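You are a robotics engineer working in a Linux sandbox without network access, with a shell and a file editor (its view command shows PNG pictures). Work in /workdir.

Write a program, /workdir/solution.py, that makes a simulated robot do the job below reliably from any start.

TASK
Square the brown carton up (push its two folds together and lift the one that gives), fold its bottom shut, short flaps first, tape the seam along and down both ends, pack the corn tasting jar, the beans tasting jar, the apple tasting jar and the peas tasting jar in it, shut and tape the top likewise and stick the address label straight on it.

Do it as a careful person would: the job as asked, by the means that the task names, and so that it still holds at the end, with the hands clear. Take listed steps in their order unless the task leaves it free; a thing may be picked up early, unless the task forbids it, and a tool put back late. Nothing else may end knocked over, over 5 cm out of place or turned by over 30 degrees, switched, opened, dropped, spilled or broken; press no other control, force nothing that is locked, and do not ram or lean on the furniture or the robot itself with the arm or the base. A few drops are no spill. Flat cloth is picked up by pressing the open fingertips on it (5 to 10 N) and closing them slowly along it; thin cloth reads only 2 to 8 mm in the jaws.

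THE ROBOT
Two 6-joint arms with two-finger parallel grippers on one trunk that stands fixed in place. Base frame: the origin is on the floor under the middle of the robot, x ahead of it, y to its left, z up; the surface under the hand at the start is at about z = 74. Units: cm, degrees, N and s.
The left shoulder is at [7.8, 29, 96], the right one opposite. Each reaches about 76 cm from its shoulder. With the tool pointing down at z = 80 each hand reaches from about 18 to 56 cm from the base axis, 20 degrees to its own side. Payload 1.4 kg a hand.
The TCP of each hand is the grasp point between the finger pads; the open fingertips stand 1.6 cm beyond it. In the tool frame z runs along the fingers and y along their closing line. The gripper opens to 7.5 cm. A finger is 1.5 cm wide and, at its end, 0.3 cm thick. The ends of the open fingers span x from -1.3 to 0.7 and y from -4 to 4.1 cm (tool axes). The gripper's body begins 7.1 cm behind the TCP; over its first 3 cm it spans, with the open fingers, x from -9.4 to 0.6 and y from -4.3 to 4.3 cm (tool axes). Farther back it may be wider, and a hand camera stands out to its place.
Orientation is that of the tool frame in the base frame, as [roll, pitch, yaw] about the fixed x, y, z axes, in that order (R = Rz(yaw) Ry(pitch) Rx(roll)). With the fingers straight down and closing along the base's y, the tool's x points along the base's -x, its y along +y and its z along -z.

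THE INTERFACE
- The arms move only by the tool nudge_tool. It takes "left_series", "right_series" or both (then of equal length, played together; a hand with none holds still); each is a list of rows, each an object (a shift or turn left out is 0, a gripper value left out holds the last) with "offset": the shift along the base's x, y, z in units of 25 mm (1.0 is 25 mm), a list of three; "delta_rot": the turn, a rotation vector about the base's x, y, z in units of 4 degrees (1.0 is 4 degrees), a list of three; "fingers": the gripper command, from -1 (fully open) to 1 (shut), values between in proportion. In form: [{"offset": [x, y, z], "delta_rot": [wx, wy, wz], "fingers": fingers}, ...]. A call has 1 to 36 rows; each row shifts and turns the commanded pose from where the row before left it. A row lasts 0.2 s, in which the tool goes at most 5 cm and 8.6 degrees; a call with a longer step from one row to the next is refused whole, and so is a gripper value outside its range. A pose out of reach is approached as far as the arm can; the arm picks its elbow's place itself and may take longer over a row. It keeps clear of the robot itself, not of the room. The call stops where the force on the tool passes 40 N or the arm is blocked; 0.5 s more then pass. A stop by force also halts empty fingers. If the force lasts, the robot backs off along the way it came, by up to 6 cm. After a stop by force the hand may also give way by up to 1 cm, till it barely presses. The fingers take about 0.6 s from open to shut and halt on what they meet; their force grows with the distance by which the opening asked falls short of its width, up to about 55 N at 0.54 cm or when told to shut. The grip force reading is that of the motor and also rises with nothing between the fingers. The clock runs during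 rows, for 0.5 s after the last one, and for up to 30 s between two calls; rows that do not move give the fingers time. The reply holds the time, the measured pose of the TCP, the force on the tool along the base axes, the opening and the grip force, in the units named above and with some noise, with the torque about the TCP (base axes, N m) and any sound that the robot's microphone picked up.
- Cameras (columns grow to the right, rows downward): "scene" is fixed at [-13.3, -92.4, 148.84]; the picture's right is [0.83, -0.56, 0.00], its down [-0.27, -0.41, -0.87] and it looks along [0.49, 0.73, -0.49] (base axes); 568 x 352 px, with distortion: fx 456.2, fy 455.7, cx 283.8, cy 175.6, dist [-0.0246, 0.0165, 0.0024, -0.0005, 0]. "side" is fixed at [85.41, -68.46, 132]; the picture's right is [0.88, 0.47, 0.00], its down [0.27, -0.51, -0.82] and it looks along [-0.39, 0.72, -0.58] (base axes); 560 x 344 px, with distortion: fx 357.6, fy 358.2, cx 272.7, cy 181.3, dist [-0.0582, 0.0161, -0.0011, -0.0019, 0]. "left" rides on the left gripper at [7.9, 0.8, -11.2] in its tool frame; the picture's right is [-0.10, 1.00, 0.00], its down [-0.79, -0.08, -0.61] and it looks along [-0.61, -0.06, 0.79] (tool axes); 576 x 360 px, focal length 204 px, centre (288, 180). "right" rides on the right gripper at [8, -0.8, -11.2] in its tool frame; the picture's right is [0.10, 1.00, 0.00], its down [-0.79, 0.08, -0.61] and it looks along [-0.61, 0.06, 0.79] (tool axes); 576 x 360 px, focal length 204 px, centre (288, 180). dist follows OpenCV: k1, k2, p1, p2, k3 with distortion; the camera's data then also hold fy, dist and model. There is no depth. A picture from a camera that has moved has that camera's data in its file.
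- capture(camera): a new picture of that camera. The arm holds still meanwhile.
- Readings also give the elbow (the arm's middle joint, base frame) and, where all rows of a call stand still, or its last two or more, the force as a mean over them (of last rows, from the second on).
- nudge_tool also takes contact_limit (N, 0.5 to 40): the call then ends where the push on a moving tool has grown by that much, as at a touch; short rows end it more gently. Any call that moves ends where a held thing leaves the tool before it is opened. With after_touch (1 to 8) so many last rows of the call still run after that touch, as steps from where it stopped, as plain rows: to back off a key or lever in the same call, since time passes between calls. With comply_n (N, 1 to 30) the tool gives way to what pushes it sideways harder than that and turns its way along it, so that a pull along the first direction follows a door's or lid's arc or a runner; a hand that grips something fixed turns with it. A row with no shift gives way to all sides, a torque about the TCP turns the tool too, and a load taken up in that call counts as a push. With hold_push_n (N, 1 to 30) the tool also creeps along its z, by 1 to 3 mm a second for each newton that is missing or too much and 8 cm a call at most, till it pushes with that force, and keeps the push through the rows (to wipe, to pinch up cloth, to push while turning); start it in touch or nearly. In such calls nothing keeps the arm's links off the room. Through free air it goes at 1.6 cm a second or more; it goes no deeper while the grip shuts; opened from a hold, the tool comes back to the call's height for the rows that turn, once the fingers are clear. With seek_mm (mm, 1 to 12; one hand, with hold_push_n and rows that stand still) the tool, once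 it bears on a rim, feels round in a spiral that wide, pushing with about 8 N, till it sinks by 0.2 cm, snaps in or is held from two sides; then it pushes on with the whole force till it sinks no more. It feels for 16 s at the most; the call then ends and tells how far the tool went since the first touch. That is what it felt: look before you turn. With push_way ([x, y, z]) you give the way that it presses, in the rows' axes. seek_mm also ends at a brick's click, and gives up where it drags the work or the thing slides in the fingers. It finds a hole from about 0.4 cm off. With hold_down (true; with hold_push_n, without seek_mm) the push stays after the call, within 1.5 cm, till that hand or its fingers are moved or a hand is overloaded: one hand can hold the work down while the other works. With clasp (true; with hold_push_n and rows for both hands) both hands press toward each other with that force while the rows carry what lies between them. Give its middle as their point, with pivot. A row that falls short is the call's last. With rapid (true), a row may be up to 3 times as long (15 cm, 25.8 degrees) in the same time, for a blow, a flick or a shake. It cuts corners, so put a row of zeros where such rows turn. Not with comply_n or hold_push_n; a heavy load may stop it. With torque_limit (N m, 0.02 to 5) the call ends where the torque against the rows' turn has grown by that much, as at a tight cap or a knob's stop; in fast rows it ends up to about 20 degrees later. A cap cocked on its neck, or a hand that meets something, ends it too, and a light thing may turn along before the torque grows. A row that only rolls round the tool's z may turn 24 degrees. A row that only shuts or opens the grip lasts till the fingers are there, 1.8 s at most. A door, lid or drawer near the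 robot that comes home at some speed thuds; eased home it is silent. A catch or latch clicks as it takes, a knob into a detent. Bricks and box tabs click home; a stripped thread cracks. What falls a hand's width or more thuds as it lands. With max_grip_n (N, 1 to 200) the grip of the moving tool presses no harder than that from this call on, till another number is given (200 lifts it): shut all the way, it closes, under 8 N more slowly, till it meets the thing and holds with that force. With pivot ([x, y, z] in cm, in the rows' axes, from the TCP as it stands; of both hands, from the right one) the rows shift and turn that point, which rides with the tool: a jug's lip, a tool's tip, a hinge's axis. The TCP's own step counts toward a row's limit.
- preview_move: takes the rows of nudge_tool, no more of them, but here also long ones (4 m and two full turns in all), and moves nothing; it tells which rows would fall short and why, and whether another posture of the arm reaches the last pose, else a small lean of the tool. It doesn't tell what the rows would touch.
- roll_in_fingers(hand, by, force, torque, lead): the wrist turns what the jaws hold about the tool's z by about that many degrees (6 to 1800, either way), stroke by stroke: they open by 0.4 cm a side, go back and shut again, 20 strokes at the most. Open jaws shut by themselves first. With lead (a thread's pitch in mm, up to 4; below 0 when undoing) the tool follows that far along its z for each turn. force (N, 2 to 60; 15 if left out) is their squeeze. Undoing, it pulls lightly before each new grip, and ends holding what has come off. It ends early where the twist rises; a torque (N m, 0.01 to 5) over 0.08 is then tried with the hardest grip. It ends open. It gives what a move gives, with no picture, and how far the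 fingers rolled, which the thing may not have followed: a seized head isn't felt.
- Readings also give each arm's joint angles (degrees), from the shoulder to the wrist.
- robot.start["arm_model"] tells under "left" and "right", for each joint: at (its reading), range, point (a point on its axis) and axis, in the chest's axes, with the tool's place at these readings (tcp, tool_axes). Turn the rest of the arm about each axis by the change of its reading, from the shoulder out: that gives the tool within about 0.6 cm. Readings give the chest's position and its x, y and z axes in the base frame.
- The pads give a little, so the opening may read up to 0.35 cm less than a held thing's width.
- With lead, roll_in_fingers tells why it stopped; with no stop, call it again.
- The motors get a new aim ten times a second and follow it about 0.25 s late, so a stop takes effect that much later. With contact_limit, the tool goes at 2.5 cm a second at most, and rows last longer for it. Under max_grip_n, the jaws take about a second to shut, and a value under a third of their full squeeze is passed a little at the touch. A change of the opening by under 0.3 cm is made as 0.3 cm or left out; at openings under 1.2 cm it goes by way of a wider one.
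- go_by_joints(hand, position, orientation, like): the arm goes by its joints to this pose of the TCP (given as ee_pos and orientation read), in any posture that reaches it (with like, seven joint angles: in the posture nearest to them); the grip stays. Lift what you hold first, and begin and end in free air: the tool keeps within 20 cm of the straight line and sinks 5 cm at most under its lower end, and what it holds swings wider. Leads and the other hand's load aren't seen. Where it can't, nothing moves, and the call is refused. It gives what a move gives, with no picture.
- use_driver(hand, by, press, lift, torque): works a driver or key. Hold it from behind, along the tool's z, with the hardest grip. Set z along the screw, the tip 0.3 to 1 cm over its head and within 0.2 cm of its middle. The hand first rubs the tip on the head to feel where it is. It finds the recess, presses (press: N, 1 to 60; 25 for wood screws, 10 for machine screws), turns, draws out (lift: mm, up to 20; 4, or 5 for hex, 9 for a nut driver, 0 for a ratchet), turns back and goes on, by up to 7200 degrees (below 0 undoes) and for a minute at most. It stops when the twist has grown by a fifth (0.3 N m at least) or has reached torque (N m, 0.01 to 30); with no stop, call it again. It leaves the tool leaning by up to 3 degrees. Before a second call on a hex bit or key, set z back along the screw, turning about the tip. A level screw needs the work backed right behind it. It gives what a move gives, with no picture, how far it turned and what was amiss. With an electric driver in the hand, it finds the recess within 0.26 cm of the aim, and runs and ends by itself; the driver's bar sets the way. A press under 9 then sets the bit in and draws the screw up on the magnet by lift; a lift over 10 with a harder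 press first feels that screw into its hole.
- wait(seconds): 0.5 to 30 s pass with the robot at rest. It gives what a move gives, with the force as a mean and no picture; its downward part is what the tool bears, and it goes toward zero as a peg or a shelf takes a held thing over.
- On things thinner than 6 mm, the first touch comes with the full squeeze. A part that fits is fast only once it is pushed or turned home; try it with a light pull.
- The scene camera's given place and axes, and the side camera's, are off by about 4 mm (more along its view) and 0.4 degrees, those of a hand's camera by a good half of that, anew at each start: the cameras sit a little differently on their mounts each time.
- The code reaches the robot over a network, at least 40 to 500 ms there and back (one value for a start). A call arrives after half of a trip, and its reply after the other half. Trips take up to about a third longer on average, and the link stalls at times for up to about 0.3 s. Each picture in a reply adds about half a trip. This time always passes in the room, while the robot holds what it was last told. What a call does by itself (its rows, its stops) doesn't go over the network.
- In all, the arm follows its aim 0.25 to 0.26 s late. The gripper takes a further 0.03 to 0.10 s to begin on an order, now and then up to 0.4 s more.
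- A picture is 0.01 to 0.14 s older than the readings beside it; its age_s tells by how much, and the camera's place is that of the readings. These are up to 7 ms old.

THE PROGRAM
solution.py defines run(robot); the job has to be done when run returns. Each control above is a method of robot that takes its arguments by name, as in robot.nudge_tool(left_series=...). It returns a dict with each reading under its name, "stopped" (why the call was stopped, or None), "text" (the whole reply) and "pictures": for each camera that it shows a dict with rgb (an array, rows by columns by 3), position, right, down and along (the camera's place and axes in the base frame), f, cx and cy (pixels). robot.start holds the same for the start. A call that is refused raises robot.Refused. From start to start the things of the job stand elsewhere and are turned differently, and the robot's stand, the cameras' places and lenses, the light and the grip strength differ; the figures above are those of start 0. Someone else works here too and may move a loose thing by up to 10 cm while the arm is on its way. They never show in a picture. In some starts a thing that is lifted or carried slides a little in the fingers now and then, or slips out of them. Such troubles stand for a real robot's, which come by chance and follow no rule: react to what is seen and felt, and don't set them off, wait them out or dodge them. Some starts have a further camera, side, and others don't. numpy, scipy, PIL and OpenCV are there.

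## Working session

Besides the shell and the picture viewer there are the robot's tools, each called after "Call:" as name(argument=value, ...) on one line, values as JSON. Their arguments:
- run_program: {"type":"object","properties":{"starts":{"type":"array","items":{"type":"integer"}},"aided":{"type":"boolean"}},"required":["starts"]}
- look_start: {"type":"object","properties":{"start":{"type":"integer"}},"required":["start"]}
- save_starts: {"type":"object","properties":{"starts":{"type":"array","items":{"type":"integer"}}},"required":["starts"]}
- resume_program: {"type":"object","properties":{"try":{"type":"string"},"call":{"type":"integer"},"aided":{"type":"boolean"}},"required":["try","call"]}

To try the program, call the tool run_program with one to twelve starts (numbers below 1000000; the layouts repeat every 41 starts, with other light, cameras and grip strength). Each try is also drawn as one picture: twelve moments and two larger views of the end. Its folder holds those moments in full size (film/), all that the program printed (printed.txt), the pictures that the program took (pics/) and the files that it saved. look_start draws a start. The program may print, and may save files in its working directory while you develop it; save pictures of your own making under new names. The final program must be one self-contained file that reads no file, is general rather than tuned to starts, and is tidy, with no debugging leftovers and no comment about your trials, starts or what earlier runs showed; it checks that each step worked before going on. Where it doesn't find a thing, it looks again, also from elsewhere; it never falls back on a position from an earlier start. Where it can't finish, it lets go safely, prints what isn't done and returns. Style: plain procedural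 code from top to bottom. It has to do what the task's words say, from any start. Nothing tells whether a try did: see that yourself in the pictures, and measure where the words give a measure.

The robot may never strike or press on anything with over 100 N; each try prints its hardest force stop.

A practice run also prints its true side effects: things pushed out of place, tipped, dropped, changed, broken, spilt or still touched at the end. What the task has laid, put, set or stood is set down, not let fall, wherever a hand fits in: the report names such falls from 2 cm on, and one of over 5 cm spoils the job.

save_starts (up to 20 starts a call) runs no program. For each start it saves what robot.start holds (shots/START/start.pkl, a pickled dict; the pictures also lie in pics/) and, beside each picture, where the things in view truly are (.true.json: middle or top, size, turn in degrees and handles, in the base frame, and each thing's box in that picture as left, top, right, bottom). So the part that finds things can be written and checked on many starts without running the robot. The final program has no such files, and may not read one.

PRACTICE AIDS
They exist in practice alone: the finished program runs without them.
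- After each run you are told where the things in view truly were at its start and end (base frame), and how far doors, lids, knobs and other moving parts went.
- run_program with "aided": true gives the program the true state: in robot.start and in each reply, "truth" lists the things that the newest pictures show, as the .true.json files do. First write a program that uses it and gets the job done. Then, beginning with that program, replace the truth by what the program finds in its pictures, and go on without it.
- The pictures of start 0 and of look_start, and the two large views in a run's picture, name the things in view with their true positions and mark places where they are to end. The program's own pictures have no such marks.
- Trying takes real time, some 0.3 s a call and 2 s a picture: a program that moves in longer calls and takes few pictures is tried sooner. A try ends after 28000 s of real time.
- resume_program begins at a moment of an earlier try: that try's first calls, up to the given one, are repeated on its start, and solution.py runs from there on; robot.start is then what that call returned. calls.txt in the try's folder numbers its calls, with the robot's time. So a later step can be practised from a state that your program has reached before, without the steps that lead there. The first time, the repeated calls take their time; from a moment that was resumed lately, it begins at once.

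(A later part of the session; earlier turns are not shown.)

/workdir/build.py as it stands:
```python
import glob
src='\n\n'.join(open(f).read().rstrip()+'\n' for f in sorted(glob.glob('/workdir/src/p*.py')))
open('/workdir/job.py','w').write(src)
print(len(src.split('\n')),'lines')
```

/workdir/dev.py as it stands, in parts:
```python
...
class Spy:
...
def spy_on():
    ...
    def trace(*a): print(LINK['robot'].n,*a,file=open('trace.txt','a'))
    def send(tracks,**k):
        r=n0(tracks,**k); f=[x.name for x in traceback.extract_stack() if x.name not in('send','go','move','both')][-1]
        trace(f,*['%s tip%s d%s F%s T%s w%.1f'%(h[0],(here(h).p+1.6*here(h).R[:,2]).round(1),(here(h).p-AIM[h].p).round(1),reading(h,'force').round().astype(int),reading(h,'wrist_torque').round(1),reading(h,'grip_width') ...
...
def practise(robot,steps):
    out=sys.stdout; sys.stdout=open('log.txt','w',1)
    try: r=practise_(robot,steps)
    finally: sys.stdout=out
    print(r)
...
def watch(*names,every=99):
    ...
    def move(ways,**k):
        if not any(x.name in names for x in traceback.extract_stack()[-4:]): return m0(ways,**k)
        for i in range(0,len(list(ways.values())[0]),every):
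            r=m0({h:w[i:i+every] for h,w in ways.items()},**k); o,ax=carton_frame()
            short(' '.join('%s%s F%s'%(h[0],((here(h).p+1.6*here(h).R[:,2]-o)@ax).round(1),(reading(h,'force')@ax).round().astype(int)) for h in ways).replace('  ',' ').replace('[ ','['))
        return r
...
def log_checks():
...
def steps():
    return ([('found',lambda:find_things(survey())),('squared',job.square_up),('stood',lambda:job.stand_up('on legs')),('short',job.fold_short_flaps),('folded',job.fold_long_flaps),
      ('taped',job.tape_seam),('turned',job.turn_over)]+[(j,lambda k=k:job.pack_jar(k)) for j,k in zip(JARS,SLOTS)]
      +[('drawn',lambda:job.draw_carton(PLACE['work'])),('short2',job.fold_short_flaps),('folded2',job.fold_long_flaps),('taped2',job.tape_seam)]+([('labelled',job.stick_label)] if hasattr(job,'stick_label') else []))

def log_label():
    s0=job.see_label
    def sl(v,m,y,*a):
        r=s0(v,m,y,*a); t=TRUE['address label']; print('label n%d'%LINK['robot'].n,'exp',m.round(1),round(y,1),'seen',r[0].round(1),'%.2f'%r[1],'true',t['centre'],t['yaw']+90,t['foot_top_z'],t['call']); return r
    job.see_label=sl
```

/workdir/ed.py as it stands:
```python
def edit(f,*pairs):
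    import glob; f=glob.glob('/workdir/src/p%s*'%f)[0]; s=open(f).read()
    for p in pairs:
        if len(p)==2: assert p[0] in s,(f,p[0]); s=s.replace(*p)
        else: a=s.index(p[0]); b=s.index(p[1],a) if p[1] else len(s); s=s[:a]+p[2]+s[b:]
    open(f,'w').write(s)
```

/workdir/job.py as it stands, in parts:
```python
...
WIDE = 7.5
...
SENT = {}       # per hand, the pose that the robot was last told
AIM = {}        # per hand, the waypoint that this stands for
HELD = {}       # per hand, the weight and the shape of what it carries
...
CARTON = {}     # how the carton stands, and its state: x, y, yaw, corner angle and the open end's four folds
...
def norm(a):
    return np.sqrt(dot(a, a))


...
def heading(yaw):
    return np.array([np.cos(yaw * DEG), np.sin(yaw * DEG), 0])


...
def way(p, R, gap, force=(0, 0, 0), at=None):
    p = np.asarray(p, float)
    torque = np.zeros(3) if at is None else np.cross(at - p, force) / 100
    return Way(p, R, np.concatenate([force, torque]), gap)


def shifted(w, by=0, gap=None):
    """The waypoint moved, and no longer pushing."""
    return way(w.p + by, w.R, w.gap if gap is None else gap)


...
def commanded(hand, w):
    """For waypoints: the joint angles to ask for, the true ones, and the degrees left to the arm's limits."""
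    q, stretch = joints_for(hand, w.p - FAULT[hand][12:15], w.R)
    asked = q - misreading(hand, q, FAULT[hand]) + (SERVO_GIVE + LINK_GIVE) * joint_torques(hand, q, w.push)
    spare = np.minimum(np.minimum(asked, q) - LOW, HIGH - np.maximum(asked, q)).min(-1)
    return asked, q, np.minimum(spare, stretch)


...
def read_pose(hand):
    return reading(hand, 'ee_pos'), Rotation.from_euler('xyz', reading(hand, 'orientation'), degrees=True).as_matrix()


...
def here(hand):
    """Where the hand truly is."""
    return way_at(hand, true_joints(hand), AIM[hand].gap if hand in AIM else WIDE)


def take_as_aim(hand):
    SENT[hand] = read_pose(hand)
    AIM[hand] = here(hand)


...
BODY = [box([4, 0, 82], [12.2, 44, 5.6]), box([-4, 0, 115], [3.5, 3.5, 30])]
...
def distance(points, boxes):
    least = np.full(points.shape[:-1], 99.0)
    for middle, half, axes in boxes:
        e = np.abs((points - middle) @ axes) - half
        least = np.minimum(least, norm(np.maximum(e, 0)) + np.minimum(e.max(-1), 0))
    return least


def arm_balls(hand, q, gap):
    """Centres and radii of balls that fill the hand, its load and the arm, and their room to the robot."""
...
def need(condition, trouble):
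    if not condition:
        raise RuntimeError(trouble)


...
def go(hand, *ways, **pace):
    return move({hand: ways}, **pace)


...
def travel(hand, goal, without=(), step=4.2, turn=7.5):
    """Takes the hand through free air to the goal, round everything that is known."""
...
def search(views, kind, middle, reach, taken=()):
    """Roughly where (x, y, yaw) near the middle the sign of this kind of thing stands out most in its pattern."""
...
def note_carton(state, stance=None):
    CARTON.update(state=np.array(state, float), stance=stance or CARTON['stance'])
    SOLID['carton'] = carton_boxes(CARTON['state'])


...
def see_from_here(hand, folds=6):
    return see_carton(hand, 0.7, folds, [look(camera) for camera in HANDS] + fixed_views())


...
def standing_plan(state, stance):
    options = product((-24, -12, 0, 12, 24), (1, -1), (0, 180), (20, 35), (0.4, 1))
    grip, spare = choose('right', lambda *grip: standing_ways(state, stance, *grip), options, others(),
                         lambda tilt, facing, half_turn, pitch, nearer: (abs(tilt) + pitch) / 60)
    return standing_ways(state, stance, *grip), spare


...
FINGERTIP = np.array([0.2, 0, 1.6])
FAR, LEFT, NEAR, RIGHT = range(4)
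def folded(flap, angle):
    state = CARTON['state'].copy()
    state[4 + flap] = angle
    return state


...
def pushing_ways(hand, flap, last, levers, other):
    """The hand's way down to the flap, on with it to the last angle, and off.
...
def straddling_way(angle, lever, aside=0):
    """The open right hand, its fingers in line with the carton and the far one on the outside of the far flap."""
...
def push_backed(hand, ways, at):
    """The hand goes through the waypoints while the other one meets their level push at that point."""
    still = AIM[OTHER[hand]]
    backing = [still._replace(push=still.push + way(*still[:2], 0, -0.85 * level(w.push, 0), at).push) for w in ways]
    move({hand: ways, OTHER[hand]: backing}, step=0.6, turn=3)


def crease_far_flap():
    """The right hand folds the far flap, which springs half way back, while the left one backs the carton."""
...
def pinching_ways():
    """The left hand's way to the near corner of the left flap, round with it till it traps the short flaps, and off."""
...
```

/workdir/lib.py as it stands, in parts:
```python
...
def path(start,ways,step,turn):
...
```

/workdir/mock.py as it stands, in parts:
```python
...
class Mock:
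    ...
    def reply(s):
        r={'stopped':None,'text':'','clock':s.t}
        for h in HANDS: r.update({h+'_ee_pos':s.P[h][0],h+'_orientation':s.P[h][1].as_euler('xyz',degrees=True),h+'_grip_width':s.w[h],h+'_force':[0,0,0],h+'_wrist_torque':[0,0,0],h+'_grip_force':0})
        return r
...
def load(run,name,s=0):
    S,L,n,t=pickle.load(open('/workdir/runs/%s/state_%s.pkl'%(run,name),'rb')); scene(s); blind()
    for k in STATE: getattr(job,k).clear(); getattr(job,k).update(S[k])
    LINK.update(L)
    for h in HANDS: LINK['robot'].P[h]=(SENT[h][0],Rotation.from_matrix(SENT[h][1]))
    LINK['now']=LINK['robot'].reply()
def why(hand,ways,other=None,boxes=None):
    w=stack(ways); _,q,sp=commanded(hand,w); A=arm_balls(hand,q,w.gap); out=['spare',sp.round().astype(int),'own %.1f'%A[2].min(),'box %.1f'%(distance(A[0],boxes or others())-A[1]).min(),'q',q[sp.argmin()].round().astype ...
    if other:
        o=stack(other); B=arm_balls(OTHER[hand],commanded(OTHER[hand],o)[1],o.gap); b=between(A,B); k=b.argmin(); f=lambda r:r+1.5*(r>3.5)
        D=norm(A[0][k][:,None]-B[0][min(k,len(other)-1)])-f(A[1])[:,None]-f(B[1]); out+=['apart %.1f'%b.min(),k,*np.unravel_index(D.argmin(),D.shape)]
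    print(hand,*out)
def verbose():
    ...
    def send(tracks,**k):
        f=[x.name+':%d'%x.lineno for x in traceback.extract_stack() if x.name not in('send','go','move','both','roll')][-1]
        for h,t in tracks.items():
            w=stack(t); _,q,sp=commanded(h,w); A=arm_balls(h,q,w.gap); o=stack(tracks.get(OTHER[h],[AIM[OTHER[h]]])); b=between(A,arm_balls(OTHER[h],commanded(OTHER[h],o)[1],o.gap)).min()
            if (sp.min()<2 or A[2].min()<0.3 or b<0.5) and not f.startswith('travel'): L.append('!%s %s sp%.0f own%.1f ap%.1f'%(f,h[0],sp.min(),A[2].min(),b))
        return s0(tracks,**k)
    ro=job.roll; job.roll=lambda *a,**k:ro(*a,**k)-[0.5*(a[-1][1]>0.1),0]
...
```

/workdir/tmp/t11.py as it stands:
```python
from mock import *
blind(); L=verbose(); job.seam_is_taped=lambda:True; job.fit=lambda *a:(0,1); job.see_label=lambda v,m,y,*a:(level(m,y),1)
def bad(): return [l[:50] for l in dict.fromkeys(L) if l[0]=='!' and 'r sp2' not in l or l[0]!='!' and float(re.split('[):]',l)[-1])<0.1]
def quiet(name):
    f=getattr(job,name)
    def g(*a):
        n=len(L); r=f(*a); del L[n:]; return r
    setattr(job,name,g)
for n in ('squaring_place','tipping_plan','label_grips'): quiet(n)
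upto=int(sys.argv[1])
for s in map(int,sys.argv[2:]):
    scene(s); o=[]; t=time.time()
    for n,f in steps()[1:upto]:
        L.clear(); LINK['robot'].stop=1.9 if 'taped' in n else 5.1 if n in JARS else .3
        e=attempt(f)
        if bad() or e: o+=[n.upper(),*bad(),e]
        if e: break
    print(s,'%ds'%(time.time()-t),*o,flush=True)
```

```bash
cd /workdir && cat > tmp/e.py <<'E'
from ed import edit
edit(1,("def send(tracks, **limits):","    poses, finer",'''def send(tracks, jolts=1, **limits):
    """Plays one waypoint a row for each hand, going on after so many stops; True if it does not get to the end."""
'''),
("        stopped = reply['stopped'] or 'would meet'","def move(",'''        stopped, barred = reply['stopped'], 'would meet' in reply['text']
        short = max(norm(read_pose(hand)[0] - SENT[hand][0]) for hand in tracks)
        for hand in tracks:
            if stopped or barred or hand + ' hand out of reach' in reply['text']:
                take_as_aim(hand)
        if stopped and jolts > 0 and not any(hand in HELD for hand in tracks):
            done = first + (int(re.search(r'row (\\d+)', stopped + ' row 1').group(1)) - 1) // finer
            return send({hand: track[done:] for hand, track in tracks.items()}, jolts - 1, **limits)
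        if stopped or barred and short > 2.5:
            return True
    return False


'''),
("    stopped = send({hand: track[1:]","def go(",'''    need(not send({hand: track[1:] for hand, track in tracks.items()}), 'a move was cut short')


'''),("def move(ways, step=3.0, turn=7.5, **limits):","def move(ways, step=3.0, turn=7.5):"),("    return move({hand: ways}, **pace)","    move({hand: ways}, **pace)"))
edit(6,("def straddling_way(angle, lever, aside=0):","def straddling_way(angle, lever, aside=0, gap=WIDE):"),
("(FINGERTIP - 3.85 * Y), R, WIDE, force, spot)","(FINGERTIP - (gap / 2 + 0.1) * Y), R, gap, force, spot)"),
("def fold_short_flaps(","def pinching_ways(",'''def at_height(hand, slack=1.5):
    return abs(here(hand).p[2] - AIM[hand].p[2]) < slack


def fold_short_flaps():
    """The right hand backs the carton while the left one folds the near flap; in the end it holds both flaps down.

    Meanwhile its near finger keeps the far flap down, which holds the carton square.
    """
    def holding_both():
        return [shifted(straddling_way(angle, 5.6, -3.3)) for angle in (20, 50, 65, 80, 94)]

    for _ in range(4):
        if CARTON['state'][4 + FAR] < 35:
            crease_far_flap()
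        see_from_here('right', [10, 3, 10, 3])
        ahead, backing = heading(CARTON['state'][2]), straddling_way(0, -0.8, gap=5.8)
        backing = way(backing.p, backing.R, backing.gap, -3.7 * Z, backing.p - 3 * ahead)
        near = pushing_ways('left', NEAR, 84, (5.8, 3), [backing, holding_both()[-1]])
        travel('right', shifted(backing, ahead + 6 * Z))
        go('right', shifted(backing, ahead + 1.5 * Z), backing._replace(p=backing.p + 0.7 * ahead), backing, step=0.6)
        travel('left', near[0])
        push_backed('left', near[1:-1], backing.p)
        down = at_height('left')
        go('right', shifted(backing, 0.7 * ahead + Z), shifted(backing, ahead + 6 * Z), step=1)
        note_carton(folded(NEAR, 80 if down else 55))
        see_from_here(None, [10, 3, 10, 3])
        if down:
            *ways, last = holding_both()
            go('right', *ways, way(last.p, last.R, WIDE, -6.5 * Z), step=0.6, turn=3)
        go('left', shifted(near[-2], Z), near[-1], step=0.8)
        if down and at_height('right'):
            note_carton(np.r_[CARTON['state'][:4], 92, CARTON['state'][5], 92, CARTON['state'][7]])
            return
        go('right', holding_both()[0], step=1)
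        note_carton(folded(NEAR, 25))
    need(False, 'the short flaps do not go down')


'''),("need(here(hand).p[2] - AIM[hand].p[2] < 1.3, 'a long","need(here(hand).p[2] - AIM[hand].p[2] < 1.3, 'a long"))
E
./py tmp/e.py && python3 build.py && sed -i 's/def send(tracks,\*\*k):/def send(tracks,*a,**k):/; s/r=n0(tracks,\*\*k)/r=n0(tracks,*a,**k)/; s/return s0(tracks,\*\*k)/return s0(tracks,*a,**k)/' dev.py mock.py && cat > tmp/q.py <<'E'
from replay import *
load('117_start60','squared',19); w,sp=standing_plan(CARTON['state'],'lying'); print(sp); why('right',w[:1])
c,r,own=arm_balls('right',commanded('right',w[0])[0],7.5); d=distance(c,BODY)-r; print(d.min(),d.argmin(),c[d.argmin()],own,commanded('right',w[0])[0])
E
./py tmp/q.py; ./py tmp/t11.py 5 21 0 3 | cut -c1-200
cat > solution.py <<'E'
import sys; sys.path.insert(0,'/workdir')
from dev import *
def run(robot):
    watch('push_backed',every=2); log_checks(); log_label()
    practise(robot,steps())
E
```

```text
2089 lines
0.9400769351271009
right spare [14] own 1.5 box 24.9 q [ 71 -38 161  40 143 -21]
2.3868679497956222 10 [ 17.05 -21.56  91.08] 1.2438216994168068 [ 70.65 -37.71 160.49  40.78 144.62 -19.44]
21 21s
0 7s
3 7s
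```

Call:
resume_program(try="114_start62", call=141, aided=true)

```text
start 62: the program ran to its end; ended at 327 s after 79 calls; force stops 0; side effects: none; picture: runs/118_start62/film.png
truly, at the start (base frame, cm): corn tasting jar middle [35.7, 5.9, 77.9], turned -99.0 degrees; brown carton inside top [44.8, -22.8, 81.1], turned -123.0 degrees; beans tasting jar middle [34.4, -3.0, 77.9], turned -99.0 degrees; apple tasting jar middle [44.2, 4.6, 77.9], turned -99.0 degrees; peas tasting jar middle [42.9, -4.3, 77.9], turned -99.0 degrees; address label middle [54.8, 2.1, 81.5], turned -86.0 degrees; brown carton front bottom flap middle [41.4, -20.6, 74.2], turned to 0.0 degrees (shut 90.0, open 0.0); brown carton back bottom flap middle [34.1, -31.9, 75.0], turned to 0.0 degrees (shut 90.0, open 0.0); brown carton left bottom flap middle [43.3, -18.5, 74.8], turned to 0.0 degrees (shut 90.0, open 0.0); tasting jar board middle [39.3, 0.8, 74.4], turned -99.0 degrees; brown carton right bottom flap middle [32.9, -34.5, 74.4], turned to -0.0 degrees (shut 90.0, open 0.0); brown carton back wall middle [40.8, -36.3, 75.0], turned to 178.0 degrees (shut 90.0, open 0.0); brown carton left wall middle [49.7, -22.7, 74.8], turned to 2.0 degrees (shut 90.0, open 0.0); brown carton right wall middle [39.3, -38.6, 74.4], turned to 2.0 degrees (shut 90.0, open 0.0); brown carton left top flap middle [56.0, -26.8, 74.8], turned to 0.0 degrees (shut 90.0, open 0.0); brown carton front top flap middle [54.9, -29.3, 74.2], turned to 0.0 degrees (shut 90.0, open 0.0)
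truly, at the end (base frame, cm): brown carton middle [46.8, -29.4, 85.4], turned -31.0 degrees; corn tasting jar middle [35.7, 6.0, 77.9], turned -99.0 degrees; brown carton inside top [50.3, -23.5, 89.4], turned -31.0 degrees; beans tasting jar middle [34.4, -2.9, 77.9], turned -99.0 degrees; apple tasting jar middle [44.2, 4.6, 77.9], turned -99.0 degrees; peas tasting jar middle [42.9, -4.2, 77.9], turned -99.0 degrees; address label middle [54.8, 2.1, 81.5], turned -86.0 degrees; brown carton front bottom flap middle [46.8, -29.4, 93.4], turned to 0.1 degrees (shut 90.0, open 0.0); brown carton left bottom flap middle [42.4, -18.7, 93.0], turned to 1.3 degrees (shut 90.0, open 0.0); brown carton right bottom flap middle [56.3, -26.9, 91.1], turned to 64.6 degrees (shut 90.0, open 0.0); brown carton left wall middle [42.3, -18.6, 85.4], turned to 87.0 degrees (shut 90.0, open 0.0); brown carton back bottom flap middle [54.6, -17.6, 93.4], turned to -5.4 degrees (shut 90.0, open 0.0); brown carton right wall middle [58.9, -28.6, 85.4], turned to 87.0 degrees (shut 90.0, open 0.0); brown carton back wall middle [54.5, -17.9, 85.4], turned to 93.0 degrees (shut 90.0, open 0.0); brown carton left top flap middle [42.3, -18.6, 77.8], turned to 0.1 degrees (shut 90.0, open 0.0); brown carton front top flap middle [46.7, -29.4, 77.4], turned to -0.6 degrees (shut 90.0, open 0.0)
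truly, parts that move: brown carton front bottom flap turns from 90 (shut) to 0 (open) degrees: 0 at the start, 0 to 0.1 on the way, 0.1 at the end; brown carton back bottom flap turns from 90 (shut) to 0 (open) degrees: 0 at the start, -5.4 to 0 on the way, -5.4 at the end; brown carton left bottom flap turns from 90 (shut) to 0 (open) degrees: 0 at the start, 0 to 7.7 on the way, 1.3 at the end; brown carton right bottom flap turns from 90 (shut) to 0 (open) degrees: -0 at the start, -0 to 113 on the way, 64.6 at the end; brown carton back wall turns from 90 (shut) to 0 (open) degrees: 178 at the start, 90.8 to 178 on the way, 93 at the end; brown carton left wall turns from 90 (shut) to 0 (open) degrees: 2 at the start, 2 to 89.2 on the way, 87 at the end; brown carton right wall turns from 90 (shut) to 0 (open) degrees: 2 at the start, 2 to 89.2 on the way, 87 at the end; brown carton left top flap turns from 90 (shut) to 0 (open) degrees: 0 at the start, 0 to 0.1 on the way, 0.1 at the end
FAILED short n216 RuntimeError("a place is out of the right hand's reach") fold_short_flaps:1449 travel:412
```

```bash
cd /workdir; grep -v "^[lr]\[" runs/118*/log.txt | cut -c1-150;  grep "^[lr]\[" runs/118*/log.txt | sed -n 6,10p
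```

```text
see 0.45 n177 t291 est 46.7 -23.0 y-26 s87 49 -4 -4 2 | true d0.2 0.4 0.1 r0 0 0 s87 52 -5 2 0
see 0.38 n210 t316 est 49.5 -23.3 y-32 s88 56 -4 47 2 | true d0.1 0.3 0.1 r0 0 2 s87 65 -5 1 0
see 0.47 n216 t324 est 50.4 -24.0 y-31 s86 64 -7 -2 3 | true d0.2 0.4 0.1 r0 0 0 s87 65 -5 1 0
FAILED short n216 RuntimeError("a place is out of the right hand's reach") fold_short_flaps:1449 travel:412
== failed n216 t324
end n220 t324 est 50.4 -24.0 y-31 s86 64 -7 -2 3 | true d0.2 0.4 0.1 r0 0 0 s87 65 -5 1 0
l[-10.2  0.  10.7] F[-2 0 0] r[8.8 0. 4.2] F[2 -1 12] | d2.5 0.6 0.9 r3 5 1 s87 101 -5 1 0
l[-7.8 0.1 10.3] F[-2 1 -1] r[8.1 -0.1 4.3] F[0 -2 14] | d2.0 0.6 0.6 r2 3 1 s87 100 -5 1 0
l[-6.3 0.2 8.4] F[-6 2 1] r[8.9 0.1 4.1] F[2 -2 10] | d2.6 0.6 1.0 r3 5 1 s87 102 -5 8 0
l[-6.1 0.3 5.4] F[-2 -1 1] r[9.2 0.2 4. ] F[1 -1 7] | d3.6 0.5 1.6 r5 9 1 s87 101 -5 1 0
l[-7.8 0.9 1.8] F[-2 2 0] r[8.1 0.1 3.8] F[-1 -1 9] | d2.7 0.5 1.0 r3 6 1 s87 113 -5 1 0
```

```bash
cd /workdir && cat src/p6_fold.py
```

```text
# ---------------------------------------------------------------- folding the flaps

FINGERTIP = np.array([0.2, 0, 1.6])
FAR, LEFT, NEAR, RIGHT = range(4)


def folded(flap, angle):
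    state = CARTON['state'].copy()
    state[4 + flap] = angle
    return state


def flap_spot(flap, angle, out_from_hinge, aside=0):
    """A spot on the outside of the flap at this angle, the flap's normal, and the force that folds it there."""
    corner, along, reach = carton_model(folded(flap, angle))[1][3 * flap + 1]
    out = unit(np.cross(along, reach))
    spot = corner + along / 2 + aside * unit(along) + out_from_hinge * unit(reach) + 0.2 * out
    return spot, out, -np.interp(angle, [0, 12, 90], [0, 1.5, 1.6]) * norm(along) / max(out_from_hinge, 1) * out


def pushing_ways(hand, flap, last, levers, other):
    """The hand's way down to the flap, on with it to the last angle, and off.

    Spread fingers keep the carton from turning or racking; a hand that cannot reach so pushes with shut ones.
    """
    def plan(swing, lean, skew, roll=None):
        last_pose, ways = tool(inward, lean) if roll is None else tool(ahead + skew, lean, roll - skew), []
        for (spot, out, force), R in zip(spots, spin(heading(inward + 90), np.linspace(swing, 0, 9)) @ last_pose):
            R, gap = (spin(out, skew) @ R, 4.5) if roll is None else (R, 0)
            ways.append(way(spot - R @ FINGERTIP, R, gap, force, spot))
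        before = shifted(ways[0], -1.8 * heading(inward))
        return [shifted(before, 1.5 * Z), before] + ways + [shifted(ways[-1], 2 * Z - last / 22 * heading(inward))]

    def cost(swing, lean, skew, roll=None):
        return (abs(lean - 56) + abs(skew) + swing / 3 if roll is None else lean + 30) / 60

    angles = np.linspace(CARTON['state'][4 + flap], last, 9)
    spots = [flap_spot(flap, angle, np.interp(angle, [50, 84], levers)) for angle in angles]
    inward, ahead = CARTON['state'][2] + 180 + 90 * flap, bearing(spots[0][0] - SHOULDER[hand])
    carton = [carton_boxes(folded(flap, angle)) for angle in np.r_[angles[0], angles[0], np.maximum(angles, last / 4), last]]
    options = list(product((0, 15, 30), range(42, 71, 4), range(-45, 46, 9)))
    if flap == LEFT:
        options += product([0], range(12, 53, 8), range(-30, 91, 20), range(-90, 91, 20))
    return plan(*choose(hand, plan, options, others(), cost, near=carton, other=other[:1] * 10 + other[-1:] * 2)[0])


def straddling_way(angle, lever, aside=0, gap=WIDE):
    """The open right hand, its fingers in line with the carton and the far one on the outside of the far flap."""
    (spot, _, force), left = flap_spot(FAR, angle, lever, aside), CARTON['state'][2] + 90
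    for R in spin(heading(left), np.arange(0, -44, -3)) @ tool(left, 16):
        w = way(spot - R @ (FINGERTIP - (gap / 2 + 0.1) * Y), R, gap, force, spot)
        if commanded('right', shifted(w, 1.5 * Z + 1.5 * heading(left - 90)))[2] > 3:
            break
    return w


def push_backed(hand, ways, at):
    """The hand goes through the waypoints while the other one meets their level push at that point."""
    still = AIM[OTHER[hand]]
    backing = [still._replace(push=still.push + way(*still[:2], 0, -0.85 * level(w.push, 0), at).push) for w in ways]
    move({hand: ways, OTHER[hand]: backing}, step=0.6, turn=3)


def crease_far_flap():
    """The right hand folds the far flap, which springs half way back, while the left one backs the carton."""
    ahead = heading(CARTON['state'][2])
    far = [straddling_way(angle, 5.7) for angle in np.linspace(CARTON['state'][4 + FAR], 97, 9)]
    backing = pushing_ways('left', NEAR, 0, (0.8, 0.8), far)
    travel('left', backing[0])
    go('left', *backing[1:3], step=1)
    travel('right', shifted(far[0], 1.3 * ahead + 2 * Z))
    go('right', shifted(far[0], 1.3 * ahead), step=1)
    push_backed('right', far, backing[2].p)
    go('right', *[shifted(w, 0.5 * Z) for w in far[:3:-1]], shifted(far[1], 2.5 * ahead), step=1)
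    note_carton(folded(FAR, 50))
    go('left', backing[0], step=1)


def at_height(hand, slack=1.5):
    return abs(here(hand).p[2] - AIM[hand].p[2]) < slack


def fold_short_flaps():
    """The right hand backs the carton while the left one folds the near flap; in the end it holds both flaps down.

    Meanwhile its near finger keeps the far flap down, which holds the carton square.
    """
    def holding_both():
        return [shifted(straddling_way(angle, 5.6, -3.3)) for angle in (20, 50, 65, 80, 94)]

    for _ in range(4):
        if CARTON['state'][4 + FAR] < 35:
            crease_far_flap()
        see_from_here('right', [10, 3, 10, 3])
        ahead, backing = heading(CARTON['state'][2]), straddling_way(0, -0.8, gap=5.8)
        backing = way(backing.p, backing.R, backing.gap, -3.7 * Z, backing.p - 3 * ahead)
        near = pushing_ways('left', NEAR, 84, (5.8, 3), [backing, holding_both()[-1]])
        travel('right', shifted(backing, ahead + 6 * Z))
        go('right', shifted(backing, ahead + 1.5 * Z), backing._replace(p=backing.p + 0.7 * ahead), backing, step=0.6)
        travel('left', near[0])
        push_backed('left', near[1:-1], backing.p)
        down = at_height('left')
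        go('right', shifted(backing, 0.7 * ahead + Z), shifted(backing, ahead + 6 * Z), step=1)
        note_carton(folded(NEAR, 80 if down else 55))
        see_from_here(None, [10, 3, 10, 3])
        if down:
            *ways, last = holding_both()
            go('right', *ways, way(last.p, last.R, WIDE, -6.5 * Z), step=0.6, turn=3)
        go('left', shifted(near[-2], Z), near[-1], step=0.8)
        if down and at_height('right'):
            note_carton(np.r_[CARTON['state'][:4], 92, CARTON['state'][5], 92, CARTON['state'][7]])
            return
        go('right', holding_both()[0], step=1)
        note_carton(folded(NEAR, 25))
    need(False, 'the short flaps do not go down')


def pinching_ways():
    """The left hand's way to the near corner of the left flap, round with it till it traps the short flaps, and off."""
    def plan(lean, aside):
        ways = []
        for angle in np.linspace(CARTON['state'][4 + LEFT], 48, 5):
            (spot, out, _), R = flap_spot(LEFT, angle, 4.6, aside), spin(heading(yaw), angle) @ tool(yaw, lean)
            ways.append(way(spot - 0.2 * out, R, 0, -1.5 * Z))
        before, after = (shifted(w, -6 * w.R[:, 2], 3) for w in (ways[0], ways[-1]))
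        return [before, shifted(ways[0], gap=3)] + ways + [after]

    yaw = CARTON['state'][2]
    return plan(*choose('left', plan, product(range(45, 96, 5), (6, 7.8)), others(), other=[AIM['right']])[0])


def push_shut(hand, flap):
    ways = approach(hand, lambda: pushing_ways(hand, flap, 90, (5.8, 4.3), [AIM[OTHER[hand]]]), see_from_here)
    push_backed(hand, ways[1:-1] + [way(*ways[-2][:2], ways[-2].gap, -14 * Z)], flap_spot(LEFT, 0, 0)[0])
    need(here(hand).p[2] - AIM[hand].p[2] < 1.3, 'a long flap does not go down')
    note_carton(folded(flap, 90))
    return ways


def fold_long_flaps():
    pinch = approach('left', pinching_ways, see_from_here)
    go('left', pinch[1], step=1.2)
    need(set_jaws('left', 0, 6, max_grip_n=40) > 0.12, 'a long flap is not gripped')
    go('left', *pinch[2:-1], step=0.6, turn=4)
    note_carton(folded(LEFT, 47))
    go('right', shifted(AIM['right'], -9 * AIM['right'].R[:, 2]), step=1.5)
    ways = {'right': push_shut('right', RIGHT)}
    set_jaws('left', 3, max_grip_n=200)
    go('left', pinch[-1], step=1.2)
    note_carton(folded(LEFT, 26))
    ways['left'] = push_shut('left', LEFT)
    pause(10)
    move({hand: [shifted(ways[hand][k], Z) for k in (-2, -5, 1)] for hand in HANDS}, step=1)
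    note_carton(np.r_[CARTON['state'][:4], 85, 55, 85, 55])
    park('left')
    see_carton('right', 0.7, [5, 10, 5, 10])
    need((CARTON['state'][4:] > [72, 30, 72, 30]).all(), 'the flaps have sprung open')
```

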